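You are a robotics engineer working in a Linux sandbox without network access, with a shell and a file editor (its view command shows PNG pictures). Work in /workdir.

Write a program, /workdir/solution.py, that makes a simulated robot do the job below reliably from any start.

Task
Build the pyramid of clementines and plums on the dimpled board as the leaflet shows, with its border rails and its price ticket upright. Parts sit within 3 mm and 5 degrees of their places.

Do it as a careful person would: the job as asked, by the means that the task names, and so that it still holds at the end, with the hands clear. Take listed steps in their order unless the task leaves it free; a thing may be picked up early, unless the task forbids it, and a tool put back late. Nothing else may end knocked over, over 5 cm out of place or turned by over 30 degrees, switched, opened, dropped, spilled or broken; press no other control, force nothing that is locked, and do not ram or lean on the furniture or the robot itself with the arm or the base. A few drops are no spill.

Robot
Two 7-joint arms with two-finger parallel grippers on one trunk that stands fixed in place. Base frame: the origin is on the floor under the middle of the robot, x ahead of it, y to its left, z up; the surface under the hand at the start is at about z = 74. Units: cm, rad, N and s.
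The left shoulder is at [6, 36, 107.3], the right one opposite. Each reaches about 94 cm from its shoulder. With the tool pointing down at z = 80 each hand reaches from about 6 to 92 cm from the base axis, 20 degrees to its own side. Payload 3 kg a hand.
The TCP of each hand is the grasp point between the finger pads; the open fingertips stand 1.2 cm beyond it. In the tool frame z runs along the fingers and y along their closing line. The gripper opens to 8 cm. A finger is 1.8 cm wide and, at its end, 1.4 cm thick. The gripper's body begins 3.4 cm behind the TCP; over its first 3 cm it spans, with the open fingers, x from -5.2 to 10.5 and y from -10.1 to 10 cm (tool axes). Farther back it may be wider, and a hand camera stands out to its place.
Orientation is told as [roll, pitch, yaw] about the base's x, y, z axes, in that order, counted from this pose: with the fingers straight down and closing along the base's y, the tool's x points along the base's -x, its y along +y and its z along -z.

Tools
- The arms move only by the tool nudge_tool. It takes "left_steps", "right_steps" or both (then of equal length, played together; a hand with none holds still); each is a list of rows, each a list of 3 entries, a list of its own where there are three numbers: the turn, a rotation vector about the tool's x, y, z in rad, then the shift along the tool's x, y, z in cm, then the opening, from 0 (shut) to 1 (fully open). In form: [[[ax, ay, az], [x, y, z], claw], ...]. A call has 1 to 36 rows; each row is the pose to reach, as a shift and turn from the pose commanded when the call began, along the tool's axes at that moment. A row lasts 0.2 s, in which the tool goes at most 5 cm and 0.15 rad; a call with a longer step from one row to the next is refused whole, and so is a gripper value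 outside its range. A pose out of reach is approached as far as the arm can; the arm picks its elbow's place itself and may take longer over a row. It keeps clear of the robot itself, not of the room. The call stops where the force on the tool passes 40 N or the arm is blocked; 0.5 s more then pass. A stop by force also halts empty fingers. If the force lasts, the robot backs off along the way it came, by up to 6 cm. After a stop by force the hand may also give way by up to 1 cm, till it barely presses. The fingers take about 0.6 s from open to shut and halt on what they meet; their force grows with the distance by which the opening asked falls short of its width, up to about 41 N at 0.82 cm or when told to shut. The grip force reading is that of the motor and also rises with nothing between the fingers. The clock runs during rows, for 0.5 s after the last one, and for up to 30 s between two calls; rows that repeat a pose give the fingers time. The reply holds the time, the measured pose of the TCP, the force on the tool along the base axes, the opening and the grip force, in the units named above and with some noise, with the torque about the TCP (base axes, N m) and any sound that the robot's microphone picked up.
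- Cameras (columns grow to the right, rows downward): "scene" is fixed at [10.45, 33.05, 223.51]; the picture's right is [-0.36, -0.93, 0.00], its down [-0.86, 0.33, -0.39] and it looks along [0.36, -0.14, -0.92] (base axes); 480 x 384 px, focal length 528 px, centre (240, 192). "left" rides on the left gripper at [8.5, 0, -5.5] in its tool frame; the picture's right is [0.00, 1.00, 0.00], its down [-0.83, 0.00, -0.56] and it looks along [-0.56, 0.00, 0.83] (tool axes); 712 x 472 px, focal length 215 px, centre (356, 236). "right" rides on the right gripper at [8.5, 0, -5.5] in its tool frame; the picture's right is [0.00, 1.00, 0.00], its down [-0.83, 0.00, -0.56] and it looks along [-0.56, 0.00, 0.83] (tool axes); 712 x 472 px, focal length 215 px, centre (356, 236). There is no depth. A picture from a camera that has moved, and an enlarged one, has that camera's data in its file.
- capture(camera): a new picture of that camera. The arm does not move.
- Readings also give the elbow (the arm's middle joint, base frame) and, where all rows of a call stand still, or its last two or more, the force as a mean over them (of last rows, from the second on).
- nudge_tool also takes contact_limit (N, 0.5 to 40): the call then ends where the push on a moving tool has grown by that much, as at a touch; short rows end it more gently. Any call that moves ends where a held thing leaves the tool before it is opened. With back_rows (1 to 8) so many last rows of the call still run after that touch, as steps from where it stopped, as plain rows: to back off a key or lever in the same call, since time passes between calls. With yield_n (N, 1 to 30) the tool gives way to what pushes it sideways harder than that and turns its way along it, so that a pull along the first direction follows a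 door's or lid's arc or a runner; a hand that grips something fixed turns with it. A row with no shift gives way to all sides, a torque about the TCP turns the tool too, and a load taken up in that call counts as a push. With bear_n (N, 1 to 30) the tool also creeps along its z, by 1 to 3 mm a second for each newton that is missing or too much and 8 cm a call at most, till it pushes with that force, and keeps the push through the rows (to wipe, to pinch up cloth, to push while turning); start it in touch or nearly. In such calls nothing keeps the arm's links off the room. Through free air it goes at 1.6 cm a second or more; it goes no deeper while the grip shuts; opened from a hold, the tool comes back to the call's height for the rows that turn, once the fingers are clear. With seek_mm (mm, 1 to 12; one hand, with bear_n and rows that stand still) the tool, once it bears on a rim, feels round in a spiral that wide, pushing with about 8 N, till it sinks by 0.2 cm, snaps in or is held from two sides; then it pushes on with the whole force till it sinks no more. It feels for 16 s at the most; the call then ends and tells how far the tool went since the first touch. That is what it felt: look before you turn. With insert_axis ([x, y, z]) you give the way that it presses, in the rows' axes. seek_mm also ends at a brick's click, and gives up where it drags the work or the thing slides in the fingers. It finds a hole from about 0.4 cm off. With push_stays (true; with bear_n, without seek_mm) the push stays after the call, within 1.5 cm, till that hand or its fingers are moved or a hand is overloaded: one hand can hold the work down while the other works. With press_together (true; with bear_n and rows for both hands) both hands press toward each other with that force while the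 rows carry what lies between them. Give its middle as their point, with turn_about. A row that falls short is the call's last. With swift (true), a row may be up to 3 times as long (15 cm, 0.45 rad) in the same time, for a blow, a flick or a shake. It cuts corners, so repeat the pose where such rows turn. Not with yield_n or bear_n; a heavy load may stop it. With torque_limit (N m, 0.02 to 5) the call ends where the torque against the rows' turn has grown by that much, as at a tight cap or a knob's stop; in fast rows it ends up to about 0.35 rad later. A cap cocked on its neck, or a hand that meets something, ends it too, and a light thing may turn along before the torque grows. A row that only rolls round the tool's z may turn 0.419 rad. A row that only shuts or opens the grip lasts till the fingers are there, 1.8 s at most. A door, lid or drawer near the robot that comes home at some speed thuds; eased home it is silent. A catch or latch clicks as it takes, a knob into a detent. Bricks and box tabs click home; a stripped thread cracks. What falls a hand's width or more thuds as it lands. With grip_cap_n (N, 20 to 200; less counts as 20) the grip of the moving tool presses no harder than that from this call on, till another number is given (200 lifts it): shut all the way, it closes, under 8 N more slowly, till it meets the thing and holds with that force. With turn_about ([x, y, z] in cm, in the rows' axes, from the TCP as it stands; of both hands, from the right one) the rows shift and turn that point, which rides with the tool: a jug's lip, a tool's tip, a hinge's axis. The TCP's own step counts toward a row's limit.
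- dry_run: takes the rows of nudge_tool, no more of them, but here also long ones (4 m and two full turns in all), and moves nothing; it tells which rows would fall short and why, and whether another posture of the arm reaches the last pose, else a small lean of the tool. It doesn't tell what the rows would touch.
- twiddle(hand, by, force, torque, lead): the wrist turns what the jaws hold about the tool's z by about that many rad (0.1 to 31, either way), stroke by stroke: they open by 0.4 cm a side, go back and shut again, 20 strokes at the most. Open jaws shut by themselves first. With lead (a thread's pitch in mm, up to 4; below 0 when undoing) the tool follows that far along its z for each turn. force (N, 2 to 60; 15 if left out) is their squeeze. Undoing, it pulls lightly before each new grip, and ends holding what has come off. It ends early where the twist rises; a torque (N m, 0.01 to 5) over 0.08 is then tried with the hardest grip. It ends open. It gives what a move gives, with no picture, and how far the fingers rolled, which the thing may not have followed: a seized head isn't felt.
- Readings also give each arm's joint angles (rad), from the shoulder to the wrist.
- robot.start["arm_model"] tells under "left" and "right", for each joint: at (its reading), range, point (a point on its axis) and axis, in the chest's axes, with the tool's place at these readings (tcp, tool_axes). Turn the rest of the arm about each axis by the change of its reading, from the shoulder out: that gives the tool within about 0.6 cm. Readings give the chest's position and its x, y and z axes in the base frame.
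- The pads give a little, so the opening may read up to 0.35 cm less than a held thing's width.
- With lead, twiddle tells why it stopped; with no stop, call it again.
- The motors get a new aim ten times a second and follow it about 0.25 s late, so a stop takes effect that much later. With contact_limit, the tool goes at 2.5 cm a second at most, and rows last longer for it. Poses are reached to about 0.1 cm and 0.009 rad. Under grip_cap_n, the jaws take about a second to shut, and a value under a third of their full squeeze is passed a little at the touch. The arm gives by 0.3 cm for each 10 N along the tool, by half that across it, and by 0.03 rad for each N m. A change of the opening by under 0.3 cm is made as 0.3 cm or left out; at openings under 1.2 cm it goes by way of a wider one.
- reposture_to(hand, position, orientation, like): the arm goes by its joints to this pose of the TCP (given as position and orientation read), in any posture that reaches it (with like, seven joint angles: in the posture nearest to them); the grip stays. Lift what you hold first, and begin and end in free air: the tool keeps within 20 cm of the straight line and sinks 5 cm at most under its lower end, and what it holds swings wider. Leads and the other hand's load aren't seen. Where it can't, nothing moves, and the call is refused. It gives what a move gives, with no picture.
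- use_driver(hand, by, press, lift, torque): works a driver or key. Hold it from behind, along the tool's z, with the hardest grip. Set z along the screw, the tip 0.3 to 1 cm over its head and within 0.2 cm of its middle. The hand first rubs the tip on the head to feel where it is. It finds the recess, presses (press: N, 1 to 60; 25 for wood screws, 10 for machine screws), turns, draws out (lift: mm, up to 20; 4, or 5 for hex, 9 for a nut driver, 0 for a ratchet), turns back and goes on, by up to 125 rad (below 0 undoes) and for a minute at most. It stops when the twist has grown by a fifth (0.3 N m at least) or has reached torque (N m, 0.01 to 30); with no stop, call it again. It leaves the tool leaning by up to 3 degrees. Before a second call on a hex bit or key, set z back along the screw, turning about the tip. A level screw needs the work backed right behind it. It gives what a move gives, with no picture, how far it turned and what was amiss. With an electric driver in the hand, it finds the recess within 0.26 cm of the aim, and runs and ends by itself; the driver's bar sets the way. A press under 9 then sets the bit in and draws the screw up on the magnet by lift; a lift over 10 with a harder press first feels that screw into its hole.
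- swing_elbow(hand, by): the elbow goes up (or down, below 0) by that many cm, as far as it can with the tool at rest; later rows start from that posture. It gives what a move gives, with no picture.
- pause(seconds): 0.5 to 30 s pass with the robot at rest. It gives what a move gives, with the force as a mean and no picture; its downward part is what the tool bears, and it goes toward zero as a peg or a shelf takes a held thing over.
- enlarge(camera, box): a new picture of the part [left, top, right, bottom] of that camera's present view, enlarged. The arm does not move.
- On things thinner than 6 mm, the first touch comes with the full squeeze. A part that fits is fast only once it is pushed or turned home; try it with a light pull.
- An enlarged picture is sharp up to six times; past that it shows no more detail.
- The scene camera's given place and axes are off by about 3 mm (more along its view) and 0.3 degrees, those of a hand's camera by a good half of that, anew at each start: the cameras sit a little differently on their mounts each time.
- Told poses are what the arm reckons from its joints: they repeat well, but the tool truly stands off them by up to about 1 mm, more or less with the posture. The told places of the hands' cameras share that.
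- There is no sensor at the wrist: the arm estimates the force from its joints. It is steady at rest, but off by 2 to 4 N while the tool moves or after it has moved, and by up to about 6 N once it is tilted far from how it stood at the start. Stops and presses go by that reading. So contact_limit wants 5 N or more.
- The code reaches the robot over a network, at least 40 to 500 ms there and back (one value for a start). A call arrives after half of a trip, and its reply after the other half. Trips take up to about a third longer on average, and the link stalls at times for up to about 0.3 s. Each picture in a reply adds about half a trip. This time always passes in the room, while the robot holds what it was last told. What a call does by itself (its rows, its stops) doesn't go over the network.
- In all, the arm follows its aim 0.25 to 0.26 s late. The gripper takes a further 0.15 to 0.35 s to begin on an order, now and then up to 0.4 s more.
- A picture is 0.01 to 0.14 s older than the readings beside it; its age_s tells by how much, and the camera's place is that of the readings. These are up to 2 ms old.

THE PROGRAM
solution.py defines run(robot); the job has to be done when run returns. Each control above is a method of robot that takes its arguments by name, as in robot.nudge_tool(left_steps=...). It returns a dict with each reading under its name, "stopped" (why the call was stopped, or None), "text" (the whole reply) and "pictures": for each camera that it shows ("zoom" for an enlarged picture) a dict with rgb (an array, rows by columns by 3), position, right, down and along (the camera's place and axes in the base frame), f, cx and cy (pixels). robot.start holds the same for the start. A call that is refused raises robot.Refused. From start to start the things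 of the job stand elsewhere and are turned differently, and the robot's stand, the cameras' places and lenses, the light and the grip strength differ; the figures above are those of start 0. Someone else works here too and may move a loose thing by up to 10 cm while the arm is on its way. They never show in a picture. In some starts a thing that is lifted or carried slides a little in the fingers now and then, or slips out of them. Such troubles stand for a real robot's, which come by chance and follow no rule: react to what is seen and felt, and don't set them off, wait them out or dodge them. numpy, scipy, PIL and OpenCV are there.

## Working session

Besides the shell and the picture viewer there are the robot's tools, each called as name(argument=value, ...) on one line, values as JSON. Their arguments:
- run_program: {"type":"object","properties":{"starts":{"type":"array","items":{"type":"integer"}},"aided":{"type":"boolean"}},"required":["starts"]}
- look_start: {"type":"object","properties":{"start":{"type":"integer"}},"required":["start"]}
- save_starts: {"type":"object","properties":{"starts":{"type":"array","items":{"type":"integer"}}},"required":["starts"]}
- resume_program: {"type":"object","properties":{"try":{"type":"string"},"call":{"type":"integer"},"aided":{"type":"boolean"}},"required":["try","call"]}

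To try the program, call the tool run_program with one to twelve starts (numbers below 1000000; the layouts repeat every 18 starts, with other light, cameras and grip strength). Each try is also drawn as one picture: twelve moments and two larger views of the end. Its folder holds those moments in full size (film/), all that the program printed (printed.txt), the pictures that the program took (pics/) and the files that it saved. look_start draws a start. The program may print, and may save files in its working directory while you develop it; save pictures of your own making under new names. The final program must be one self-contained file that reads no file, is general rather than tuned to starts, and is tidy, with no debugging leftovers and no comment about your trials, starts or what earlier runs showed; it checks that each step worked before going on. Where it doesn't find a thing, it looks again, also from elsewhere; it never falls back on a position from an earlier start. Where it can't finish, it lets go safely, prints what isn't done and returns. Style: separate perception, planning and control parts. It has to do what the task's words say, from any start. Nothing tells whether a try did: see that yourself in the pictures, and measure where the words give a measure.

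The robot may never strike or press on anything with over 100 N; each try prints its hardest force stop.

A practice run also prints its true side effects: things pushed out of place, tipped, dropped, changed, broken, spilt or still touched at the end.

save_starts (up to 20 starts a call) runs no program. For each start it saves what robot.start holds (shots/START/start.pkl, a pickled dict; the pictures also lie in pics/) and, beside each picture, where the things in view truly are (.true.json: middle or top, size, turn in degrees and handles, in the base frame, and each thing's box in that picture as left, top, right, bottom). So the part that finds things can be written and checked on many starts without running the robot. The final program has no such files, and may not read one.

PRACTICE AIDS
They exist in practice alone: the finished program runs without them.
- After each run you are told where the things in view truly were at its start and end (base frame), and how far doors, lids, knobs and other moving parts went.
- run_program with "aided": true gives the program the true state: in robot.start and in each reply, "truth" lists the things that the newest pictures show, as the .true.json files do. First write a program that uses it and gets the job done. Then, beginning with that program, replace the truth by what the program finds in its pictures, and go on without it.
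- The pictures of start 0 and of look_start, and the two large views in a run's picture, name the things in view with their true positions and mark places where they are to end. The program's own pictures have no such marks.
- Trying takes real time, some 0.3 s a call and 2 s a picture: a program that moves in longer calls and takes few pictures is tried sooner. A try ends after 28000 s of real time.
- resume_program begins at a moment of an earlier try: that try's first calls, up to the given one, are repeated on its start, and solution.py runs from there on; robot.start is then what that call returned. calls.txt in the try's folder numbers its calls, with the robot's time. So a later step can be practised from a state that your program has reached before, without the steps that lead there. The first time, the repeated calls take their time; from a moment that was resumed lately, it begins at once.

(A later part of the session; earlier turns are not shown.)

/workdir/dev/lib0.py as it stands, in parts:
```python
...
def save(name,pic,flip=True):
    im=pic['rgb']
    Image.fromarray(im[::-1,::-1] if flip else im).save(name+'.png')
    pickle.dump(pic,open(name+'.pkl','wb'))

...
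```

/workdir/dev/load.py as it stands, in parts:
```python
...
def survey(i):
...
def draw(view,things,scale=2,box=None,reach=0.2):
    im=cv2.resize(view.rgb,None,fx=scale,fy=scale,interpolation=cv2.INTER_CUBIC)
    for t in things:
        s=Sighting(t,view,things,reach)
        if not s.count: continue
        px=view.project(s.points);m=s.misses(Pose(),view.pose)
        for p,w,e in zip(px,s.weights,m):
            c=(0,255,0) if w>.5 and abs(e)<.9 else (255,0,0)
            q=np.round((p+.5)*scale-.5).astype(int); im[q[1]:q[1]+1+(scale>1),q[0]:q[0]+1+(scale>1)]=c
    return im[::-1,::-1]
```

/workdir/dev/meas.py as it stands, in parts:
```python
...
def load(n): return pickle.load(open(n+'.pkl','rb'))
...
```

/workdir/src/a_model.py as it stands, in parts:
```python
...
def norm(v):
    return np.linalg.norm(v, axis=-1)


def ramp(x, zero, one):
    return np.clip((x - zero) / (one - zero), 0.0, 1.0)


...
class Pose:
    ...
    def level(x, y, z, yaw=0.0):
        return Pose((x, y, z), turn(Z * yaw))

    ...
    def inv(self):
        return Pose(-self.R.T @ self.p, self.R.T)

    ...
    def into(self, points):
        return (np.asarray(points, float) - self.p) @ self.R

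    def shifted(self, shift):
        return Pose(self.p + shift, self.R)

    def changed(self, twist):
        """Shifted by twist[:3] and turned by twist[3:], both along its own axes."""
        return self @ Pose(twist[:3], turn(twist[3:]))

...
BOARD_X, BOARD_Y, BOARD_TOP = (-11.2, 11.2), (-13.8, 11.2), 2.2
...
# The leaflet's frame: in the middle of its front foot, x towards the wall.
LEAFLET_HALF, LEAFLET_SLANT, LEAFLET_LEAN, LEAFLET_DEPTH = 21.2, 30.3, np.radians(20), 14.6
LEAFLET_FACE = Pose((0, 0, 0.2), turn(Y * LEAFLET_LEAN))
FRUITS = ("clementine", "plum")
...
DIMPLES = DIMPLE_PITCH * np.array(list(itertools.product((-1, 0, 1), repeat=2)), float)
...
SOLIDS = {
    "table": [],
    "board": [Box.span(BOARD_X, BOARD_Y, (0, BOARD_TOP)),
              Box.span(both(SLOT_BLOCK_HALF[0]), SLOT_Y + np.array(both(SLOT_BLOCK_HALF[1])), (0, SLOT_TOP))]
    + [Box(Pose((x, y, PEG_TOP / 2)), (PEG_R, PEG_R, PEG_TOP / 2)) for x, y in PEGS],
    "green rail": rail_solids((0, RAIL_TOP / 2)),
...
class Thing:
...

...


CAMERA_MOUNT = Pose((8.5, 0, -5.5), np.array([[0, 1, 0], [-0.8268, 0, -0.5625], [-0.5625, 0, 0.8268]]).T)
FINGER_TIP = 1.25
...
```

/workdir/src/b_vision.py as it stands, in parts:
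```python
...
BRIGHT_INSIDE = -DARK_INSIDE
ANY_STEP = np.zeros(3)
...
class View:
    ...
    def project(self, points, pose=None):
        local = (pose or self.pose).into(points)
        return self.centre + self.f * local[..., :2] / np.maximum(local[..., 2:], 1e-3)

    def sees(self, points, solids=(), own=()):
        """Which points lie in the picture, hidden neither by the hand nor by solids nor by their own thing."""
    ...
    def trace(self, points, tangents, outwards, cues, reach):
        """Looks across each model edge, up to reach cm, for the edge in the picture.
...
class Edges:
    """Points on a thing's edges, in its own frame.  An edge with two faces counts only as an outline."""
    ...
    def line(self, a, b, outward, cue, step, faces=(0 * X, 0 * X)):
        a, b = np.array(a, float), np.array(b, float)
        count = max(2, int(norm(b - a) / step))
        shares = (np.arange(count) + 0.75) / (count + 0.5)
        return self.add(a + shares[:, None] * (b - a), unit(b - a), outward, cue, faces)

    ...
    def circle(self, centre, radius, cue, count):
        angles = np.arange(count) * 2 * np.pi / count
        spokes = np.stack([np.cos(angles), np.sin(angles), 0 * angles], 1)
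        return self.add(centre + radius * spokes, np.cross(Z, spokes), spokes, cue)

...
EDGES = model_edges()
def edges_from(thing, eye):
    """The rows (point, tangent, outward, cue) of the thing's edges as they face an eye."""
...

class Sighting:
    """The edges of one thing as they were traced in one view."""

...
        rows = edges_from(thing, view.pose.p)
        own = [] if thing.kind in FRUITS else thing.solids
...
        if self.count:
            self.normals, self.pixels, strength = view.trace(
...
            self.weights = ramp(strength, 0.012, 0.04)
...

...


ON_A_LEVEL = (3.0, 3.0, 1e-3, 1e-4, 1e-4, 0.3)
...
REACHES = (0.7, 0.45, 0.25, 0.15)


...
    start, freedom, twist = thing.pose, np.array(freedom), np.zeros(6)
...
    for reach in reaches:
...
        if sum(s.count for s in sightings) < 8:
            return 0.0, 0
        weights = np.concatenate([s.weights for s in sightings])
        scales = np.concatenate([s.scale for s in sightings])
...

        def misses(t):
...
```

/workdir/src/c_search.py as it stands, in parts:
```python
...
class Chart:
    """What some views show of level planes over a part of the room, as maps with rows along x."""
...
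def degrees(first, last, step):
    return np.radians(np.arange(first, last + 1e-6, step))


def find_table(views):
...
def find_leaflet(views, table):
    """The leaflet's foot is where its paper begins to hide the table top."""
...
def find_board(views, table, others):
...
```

View /workdir/view/a.png

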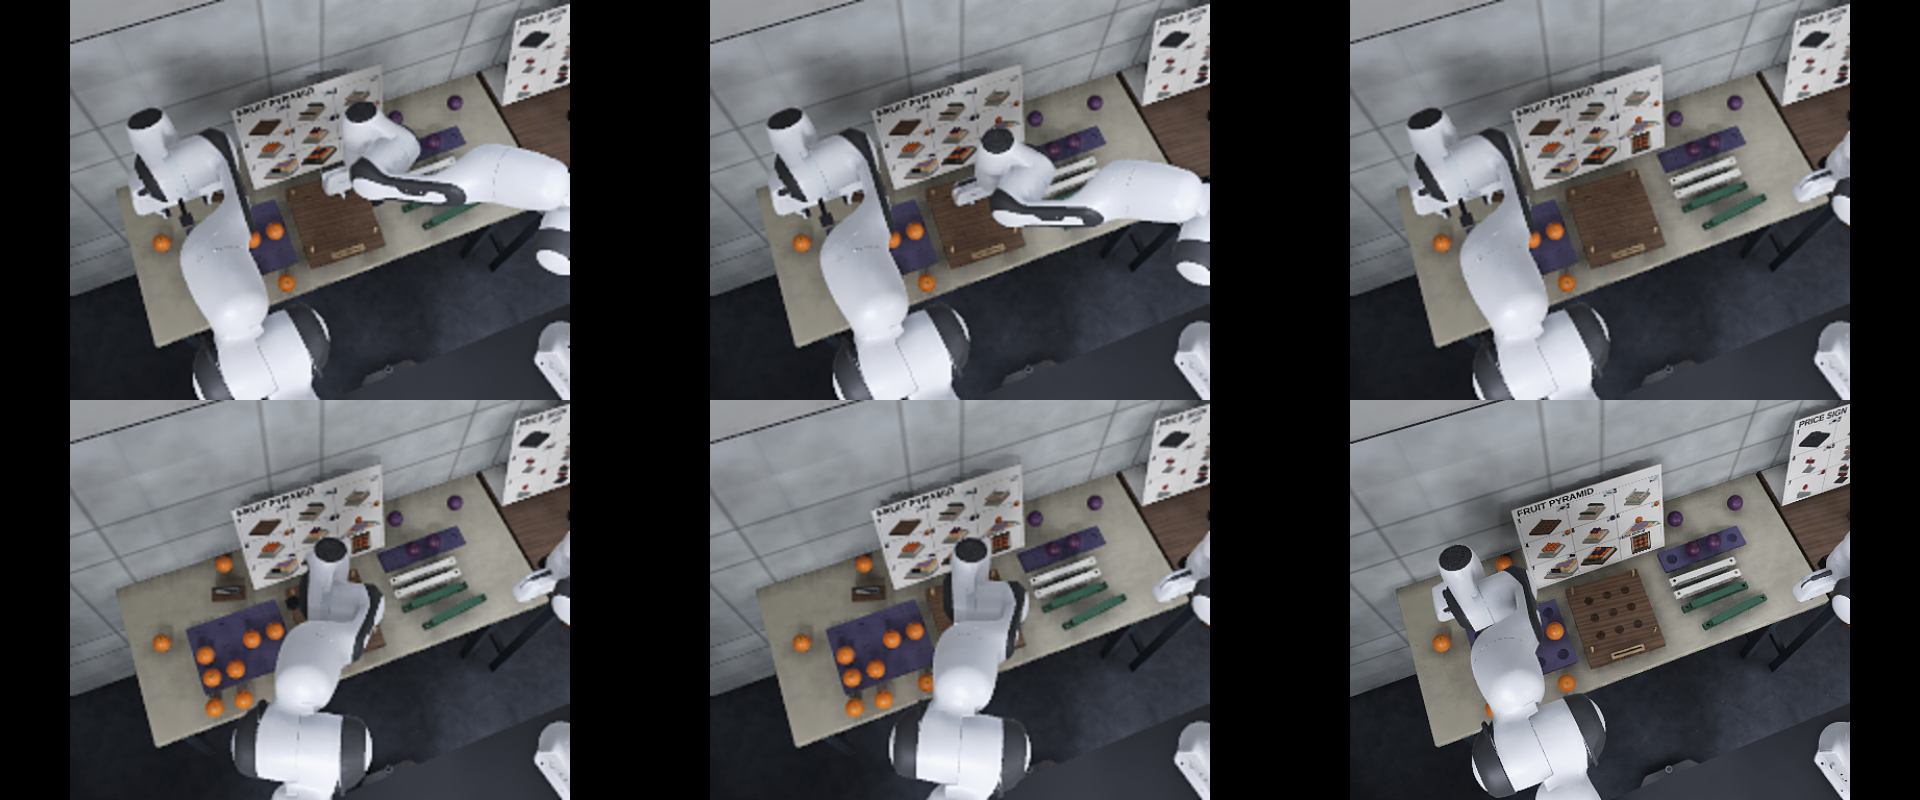

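```bash
cd /workdir && python3 - <<'EOF'
s=open('src/b_vision.py').read()
a=s.index('class Sighting:')
s=s[:a]+'''class Sighting:
    """The edges of one thing as they were traced in one view."""

    def __init__(self, thing, view, others, reach):
        rows = edges_from(thing, view.pose.p)
        own = [] if thing.kind in FRUITS else thing.solids
        rows = rows[view.sees(thing.pose.out(rows[:, 0]), solids_of(others, thing), own)]
        self.view, self.points, self.count = view, thing.pose.out(rows[:, 0]), len(rows)
        if self.count:
            self.normals, self.pixels, strength = view.trace(
                self.points, rows[:, 1] @ thing.pose.R.T, rows[:, 2] @ thing.pose.R.T, rows[:, 3], reach)
            self.weights = ramp(strength, 0.012, 0.04)
            self.scale = view.f / view.pose.into(self.points)[:, 2]

    def misses(self, motion, camera_pose):
        """How many pixels each model edge lies off the traced one once the thing has made a motion."""
        return ((self.view.project(motion.out(self.points), camera_pose) - self.pixels) * self.normals).sum(-1)


ON_A_LEVEL = (3.0, 3.0, 1e-3, 1e-4, 1e-4, 0.3)
NEARLY_LEVEL = (3.0, 3.0, 0.03, 1e-4, 1e-4, 0.3)
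ANY_PLACE = (3.0, 3.0, 3.0, 1e-4, 1e-4, 1e-4)
ANY_POSE = (1.0, 1.0, 1.0, 0.2, 0.2, 0.2)
REACHES = (0.7, 0.45, 0.25, 0.15)


def fit(thing, views, others, freedom=ON_A_LEVEL, reaches=REACHES, riders=()):
    """Moves the thing, with its riders, onto its edges in the views; freedom tells how far it may well be off along
    and about its own axes.  Returns the share of the edge points in sight that were found, and their number."""
    members = [thing, *riders]
    start, freedom, twist = thing.pose, np.array(freedom), np.zeros(6)
    seats = [start.inv() @ member.pose for member in members]
    for reach in reaches:
        sightings = [s for s in (Sighting(m, view, others, reach) for m in members for view in views) if s.count]
        if sum(s.count for s in sightings) < 8:
            return 0.0, 0
        weights = np.concatenate([s.weights for s in sightings])
        scales = np.concatenate([s.scale for s in sightings])
        eyes, back = [s.view.pose for s in sightings], thing.pose.inv()

        def misses(t):
            motion = start.changed(t) @ back
            return np.concatenate([s.misses(motion, eye) for s, eye in zip(sightings, eyes)])

        for _ in range(4):
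            miss = misses(twist)
            slopes = np.stack([(misses(twist + d) - miss) * 1e4 for d in np.eye(6) * 1e-4], 1)
            trust = weights / (1 + (miss / np.maximum(0.5, 0.25 * reach * scales)) ** 2) ** 2
            twist = twist - np.linalg.solve(slopes.T * trust @ slopes + np.diag(freedom ** -2),
                                            slopes.T * trust @ miss + twist / freedom ** 2)
        for member, seat in zip(members, seats):
            member.pose = start.changed(twist) @ seat
    found = weights * (np.abs(misses(twist)) < np.maximum(0.9, 0.07 * scales))
    return float(found.mean()), len(found)


def calibrate(camera, board, views, others):
    """Finds how the camera sits on its mount from views of the board with the hand turned differently.
    The unknowns are the camera's offset, the board's x, y and yaw, and the arm's own error in each view."""
    doubt = np.array([0.1, 0.1, 0.25, 0.005, 0.005, 0.004, 3.0, 3.0, 0.3] + [0.06, 0.06, 0.06] * len(views))
    start, state = board.pose, np.concatenate([camera.offset, np.zeros(len(doubt) - 6)])
    own = [start] * len(views)
    for reach in (0.6, 0.3, 0.15):
        sightings = [Sighting(Thing("board", pose), view, [o for o in others if o is not board], reach)
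                     for pose, view in zip(own, views)]

        def poses(s):
            return [(start @ Pose.level(s[6], s[7], 0, s[8])).shifted(error) for error in s[9:].reshape(-1, 3)]

        def misses(s):
            parts = [g.misses(new @ old.inv(), g.view.told.changed(s[:6])) * g.weights
                     for g, new, old in zip(sightings, poses(s), own) if g.count]
            return np.concatenate(parts + [0.4 * s / doubt])

        state = least_squares(misses, state, x_scale=doubt, loss="soft_l1", f_scale=0.4).x
        camera.offset, own = state[:6], poses(state)
    board.pose = start @ Pose.level(state[6], state[7], 0, state[8])
'''
open('src/b_vision.py','w').write(s)
s=open('src/a_model.py').read()
s=s.replace('''CAMERA_MOUNT =''','''def solids_of(things, but=None):
    return [solid for thing in things if thing is not but for solid in thing.solids]


CAMERA_MOUNT =''')
open('src/a_model.py','w').write(s)
s=open('src/c_search.py').read()
s=s.replace('ANYWHERE','ANY_PLACE')
open('src/c_search.py','w').write(s)
s=open('dev/load.py').read()
s=s.replace("Sighting(t,view,[q for o in things if o is not t for q in o.solids],reach)","Sighting(t,view,things,reach)").replace("view.project(t.pose.out(s.points));m=s.misses(t.pose)","view.project(s.points);m=s.misses(Pose(),view.pose)")
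open('dev/load.py','w').write(s)
EOF
cat > dev/m4.py <<'EOF'
import sys,time; sys.path.insert(0,'dev')
from load import *
np.set_printoptions(precision=2)
def lineoff(views,P,a,b,out,cue,reach,others,free):
    EDGES['e']=Edges().line(a,b,np.array(out,float),cue,0.3); SOLIDS['e']=[]
    t=Thing('e',P); s=fit(t,views,others,free,(reach,reach/2,reach/4))
    d=P.inv()@t.pose
    return d.p,s
for i in range(9):
    V,cams,T=survey(i)
    table=find_table([V['L0'],V['R0']]); wide=[V[k] for k in ('L0','R0','L1','R1')]
    leaf=find_leaflet(wide,table); board=find_board(wide,table,[leaf])
    b=[t for t in T if 'board' in t['name']][0]
    for h in 'RL':
        calibrate(cams[h],board,[V[h+k] for k in '234'],[leaf])
        print(i,h,cams[h].offset[:3],np.degrees(cams[h].offset[3:]),'board err',board.pose.out([0,-1.3,0])-b['centre']+[0,0,2.7],round(np.degrees(board.pose.yaw),2),b['yaw'])
    allv=list(V.values()); e=1e-4
    P=Pose(table.pose.p)
    r=[lineoff(allv,P,(-24.6,-55,0),(-24.6,55,0),-X,BRIGHT_INSIDE,2,[],(3,e,e,e,e,e)),lineoff(allv,P,(24.6,-55,0),(24.6,55,0),X,ANY_STEP,2,[leaf],(3,e,e,e,e,e)),
       lineoff(allv,P,(-20,-60,0),(20,-60,0),-Y,BRIGHT_INSIDE,2,[leaf],(e,3,e,e,e,e)),lineoff(allv,P,(-20,60,0),(20,60,0),Y,BRIGHT_INSIDE,2,[leaf],(e,3,e,e,e,e))]
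    print('   table x %.2f %.2f y %.2f %.2f'%(P.p[0]-24.6+r[0][0][0],P.p[0]+24.6+r[1][0][0],P.p[1]-60+r[2][0][1],P.p[1]+60+r[3][0][1]),[round(q[1][0],2) for q in r])
    P=Pose(leaf.pose.p)@LEAFLET_FACE
    out=[]
    for sd in (-1,1):
        for z0,z1 in ((1,10),(10,20),(20,29)):
            d,s=lineoff(allv,P,(0,sd*21.2,z0),(0,sd*21.2,z1),sd*Y,BRIGHT_INSIDE,1.5,[],(1,1,e,e,e,e)); q=P.out(d+[0,sd*21.2,(z0+z1)/2]); out.append((q.round(2).tolist(),round(s[0],1)))
    print('   leaf',leaf.pose.p,round(np.degrees(leaf.pose.yaw),2),out)
    d,s=lineoff(allv,P,(0,-20,0),(0,20,0),-Z,BRIGHT_INSIDE,1.0,[board],(1,e,e,e,e,.05)); print('   foot',P.out(d),s)
EOF
python3 dev/m4.py
```

```text
0 R [-0.02 -0.1  -0.29] [0.01 0.06 0.25] board err [ 0.05 -0.04  0.  ] -92.6 -93.0
0 L [-0.05  0.12  0.14] [-0.08  0.31 -0.41] board err [-0.08 -0.1   0.  ] -92.29 -93.0
   table x 45.36 94.29 y -54.02 65.89 [0.67, 0.78, 0.78, 0.63]
   leaf [78.88  5.95 74.  ] -1.04 [([81.14, -15.08, 79.23], 0.8), ([84.38, -15.07, 88.16], 1.0), ([87.13, -15.18, 97.27], 1.0), ([80.97, 27.02, 79.29], 0.7), ([84.4, 27.27, 88.16], 1.0), ([87.75, 27.23, 97.04], 1.0)]
   foot [79.43  5.95 74.  ] (0.9382994732881866, 1329)
1 R [ 0.08  0.05 -0.28] [-0.06 -0.04 -0.12] board err [-0.14  0.06 -0.  ] 1.47 1.0
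1 L [ 0.15  0.01 -0.54] [-0.01 -0.24  0.3 ] board err [-0.06  0.03 -0.  ] 0.71 1.0
   table x 45.27 94.21 y -43.89 76.01 [0.39, 0.72, 0.97, 0.55]
   leaf [77.98 20.74 74.  ] 1.47 [([79.81, -0.06, 79.39], 0.8), ([83.09, -0.12, 88.3], 0.9), ([86.36, -0.46, 97.22], 0.0), ([79.15, 41.89, 79.63], 0.6), ([82.99, 41.77, 88.34], 0.9), ([86.36, 41.94, 97.22], 0.0)]
   foot [78.33 20.74 74.07] (0.7529325513196481, 1364)
2 R [-0.17 -0.07  0.  ] [ 0.04 -0.18  0.27] board err [ 0.17 -0.01  0.  ] -91.97 -92.0
2 L [-0.09 -0.    0.04] [ 0.09  0.21 -0.22] board err [-0.03 -0.09  0.  ] -91.66 -92.0
   table x 35.45 84.54 y -49.13 70.86 [0.51, 0.65, 0.88, 0.69]
   leaf [69.35 10.77 74.  ] 0.27 [([71.11, -10.15, 79.41], 1.0), ([74.36, -10.04, 88.34], 0.9), ([77.65, -10.1, 97.25], 1.0), ([71.01, 31.97, 79.45], 0.8), ([74.29, 31.98, 88.36], 0.7), ([77.53, 32.0, 97.29], 0.6)]
   foot [69.45 10.77 74.16] (0.8181184668989547, 1435)
3 R [-0.13 -0.08 -0.32] [-0.03  0.04 -0.13] board err [ 0.02 -0.02 -0.  ] 86.69 87.0
3 L [ 0.01  0.05 -0.27] [-0.05  0.11  0.09] board err [-0.13 -0.13 -0.  ] 86.62 87.0
   table x 45.30 94.40 y -54.06 65.76 [0.79, 0.74, 0.97, 0.87]
   leaf [79.25  6.03 74.  ] -0.66 [([80.84, -15.17, 79.47], 1.0), ([84.07, -15.16, 88.41], 1.0), ([87.63, -15.17, 97.22], 0.0), ([80.87, 26.94, 79.46], 1.0), ([84.11, 26.94, 88.39], 1.0), ([87.63, 27.23, 97.22], 0.0)]
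   foot [79.29  6.03 74.19] (0.9415247964470762, 1351)
4 R [ 0.12  0.12 -0.1 ] [-0.16 -0.33  0.5 ] board err [ 0.05  0.13 -0.  ] -97.42 -97.0
4 L [-0.06  0.21 -0.14] [-0.04  0.07 -0.29] board err [ 0.2   0.11 -0.  ] -96.67 -97.0
   table x 45.30 94.28 y -53.99 66.06 [0.36, 0.77, 0.63, 0.79]
   leaf [78.94  6.33 74.  ] 0.16 [([80.7, -15.11, 79.41], 0.7), ([84.6, -15.0, 88.1], 1.0), ([87.32, -14.87, 97.22], 0.0), ([81.2, 27.18, 79.23], 0.8), ([84.66, 27.42, 88.08], 0.6), ([87.32, 27.53, 97.22], 0.0)]
   foot [79.57  6.33 73.97] (0.821969696969697, 1320)
5 R [0.15 0.02 0.19] [-0.04 -0.42  0.21] board err [ 0.15  0.01 -0.  ] -91.78 -91.0
5 L [-0.    0.15 -0.39] [ 0.19 -0.06 -0.16] board err [ 0.11  0.05 -0.  ] -91.3 -91.0
   table x 50.38 99.30 y -63.91 56.09 [0.5, 0.72, 0.78, 0.71]
   leaf [84.21 -4.   74.  ] 0.4 [([86.06, -25.09, 79.38], 0.5), ([89.27, -25.13, 88.32], 0.5), ([92.59, -25.2, 97.22], 0.0), ([86.29, 16.95, 79.3], 0.7), ([89.69, 16.97, 88.17], 0.9), ([92.59, 17.2, 97.22], 0.0)]
   foot [84.55 -4.   74.08] (0.6745762711864407, 1180)
6 R [-0.04  0.09 -0.18] [-0.07  0.02 -0.06] board err [-0.15  0.06 -0.  ] -74.69 -75.0
6 L [-0.02  0.05 -0.51] [-0.17  0.73 -0.82] board err [ 0.17  0.12 -0.  ] -73.73 -75.0
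   table x 35.13 84.19 y -48.99 71.00 [0.33, 0.67, 0.92, 0.31]
   leaf [69.45 11.02 74.  ] 0.15 [([70.9, -9.8, 79.52], 0.7), ([74.17, -9.81, 88.44], 0.6), ([77.67, -9.73, 97.28], 1.0), ([71.54, 32.8, 79.29], 0.9), ([74.82, 32.8, 88.21], 0.9), ([78.34, 32.98, 97.04], 1.0)]
   foot [69.53 11.02 74.17] (0.4742574743186119, 1388)Traceback (most recent call last):
  File "/workdir/dev/m4.py", line 12, in <module>
    leaf=find_leaflet(wide,table); board=find_board(wide,table,[leaf])
  File "solution", line 592, in find_leaflet
  File "solution", line 586, in table_chart
AttributeError: 'NoneType' object has no attribute 'pose'
```

```bash
cd /workdir && sed -i 's/^TABLE_HALF = .*/TABLE_HALF = (24.5, 60.0)/; s/= 21.2, 30.3, np.radians(20), 14.6/= 21.05, 30.3, np.radians(20), 14.6/' src/a_model.py && cat > dev/m5.py <<'EOF'
import sys,time; sys.path.insert(0,'dev')
from load import *
np.set_printoptions(precision=3)
E=Edges()
for x,y in DIMPLES: E.circle(np.array([x,y,BOARD_TOP]),1.275,DARK_INSIDE,32)
EDGES['dim']=E; SOLIDS['dim']=[]
e=1e-4
L={'top -y':((-10,-13.8,2.2),(-5.5,-13.8,2.2),-Y,ANY_STEP,1),'top +y':((-8,11.2,2.2),(8,11.2,2.2),Y,ANY_STEP,1),
 'top -x':((-11.2,-8,2.2),(-11.2,8,2.2),-X,ANY_STEP,0),'top +x':((11.2,-8,2.2),(11.2,8,2.2),X,ANY_STEP,0),
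 'blk -y':((-4.5,-13.8,3.2),(4.5,-13.8,3.2),-Y,BRIGHT_INSIDE,1),'blk +y':((-4.5,-12.2,3.2),(4.5,-12.2,3.2),Y,BRIGHT_INSIDE,1),
 'slot -y':((-4,-13.27,3.2),(4,-13.27,3.2),-Y,DARK_INSIDE,1),'slot +y':((-4,-12.73,3.2),(4,-12.73,3.2),Y,DARK_INSIDE,1),
 'blk -x':((-4.9,-13.6,3.2),(-4.9,-12.4,3.2),-X,BRIGHT_INSIDE,0),'blk +x':((4.9,-13.6,3.2),(4.9,-12.4,3.2),X,BRIGHT_INSIDE,0),
 'slot -x':((-4.17,-13.1,3.2),(-4.17,-12.9,3.2),-X,DARK_INSIDE,0),'slot +x':((4.17,-13.1,3.2),(4.17,-12.9,3.2),X,DARK_INSIDE,0)}
R={k:[] for k in L}
for i in range(9):
    V,cams,T=survey(i)
    b=[t for t in T if 'board' in t['name']][0]
    P=Pose.level(b['centre'][0],b['centre'][1],74,np.radians(b['yaw']))@Pose((0,1.3,0))
    for k in V:
        if k[1] not in '234': continue
        v=V[k]; d=Thing('dim',P); fit(d,[v],[],(1,1,1,.02,.02,.1),(.7,.4,.2,.15,.15))
        eye=d.pose.into(v.pose.p)
        for n,(a,bb,out,cue,ax) in L.items():
            EDGES['e']=Edges().line(a,bb,out,cue,np.linalg.norm(np.subtract(a,bb))/12); SOLIDS['e']=[]
            t=Thing('e',d.pose); fr=[e]*6; fr[ax]=1
            s=fit(t,[v],[],fr,(.3,.2,.15))
            if s[0]>.7: R[n].append(((eye[ax]-a[ax])/(eye[2]-a[2]),a[ax]+(d.pose.inv()@t.pose).p[ax]))
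for n,r in R.items():
    r=np.array(r); 
    if len(r)<4: print(n,len(r)); continue
    q=least_squares(lambda c:c[0]+c[1]*r[:,0]-r[:,1],[np.median(r[:,1]),0],loss='cauchy',f_scale=.03)
    print(n,len(r),'pos %.3f dz %.3f'%(q.x[0],-q.x[1]),'mad',np.median(np.abs(q.fun)).round(3),'slope range',r[:,0].min().round(2),r[:,0].max().round(2))
V,cams,T=survey(7)
ch=Chart([V['L0'],V['R0']],(5,-100),(125,110),1.0)
m=ch.map('table',74,0.4)
Image.fromarray(np.vstack([np.hstack([V['L0'].rgb[::-1,::-1],V['R0'].rgb[::-1,::-1]]),cv2.resize(np.dstack([(m[::-1,::-1]*255).astype(np.uint8)]*3),(1424,600))])).save('view/a.png')
EOF
python3 dev/m5.py
```

```text
top -y 46 pos -13.759 dz 0.064 mad 0.017 slope range 0.05 1.03
top +y 54 pos 11.163 dz 0.057 mad 0.015 slope range -1.02 -0.03
top -x 53 pos -11.197 dz -0.006 mad 0.012 slope range -0.02 0.99
top +x 54 pos 11.197 dz -0.003 mad 0.013 slope range -0.98 0.03
blk -y 52 pos -13.584 dz 0.258 mad 0.019 slope range 0.05 1.08
blk +y 54 pos -11.994 dz 0.152 mad 0.012 slope range -0.02 1.01
slot -y 52 pos -13.027 dz 0.241 mad 0.008 slope range 0.03 1.05
slot +y 54 pos -12.569 dz 0.184 mad 0.017 slope range 0.0 1.03
blk -x 52 pos -4.806 dz 0.174 mad 0.012 slope range -0.31 0.75
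blk +x 53 pos 4.800 dz 0.184 mad 0.01 slope range -0.74 0.31
slot -x 54 pos -4.080 dz 0.177 mad 0.009 slope range -0.34 0.72
slot +x 54 pos 4.065 dz 0.176 mad 0.012 slope range -0.71 0.35
```

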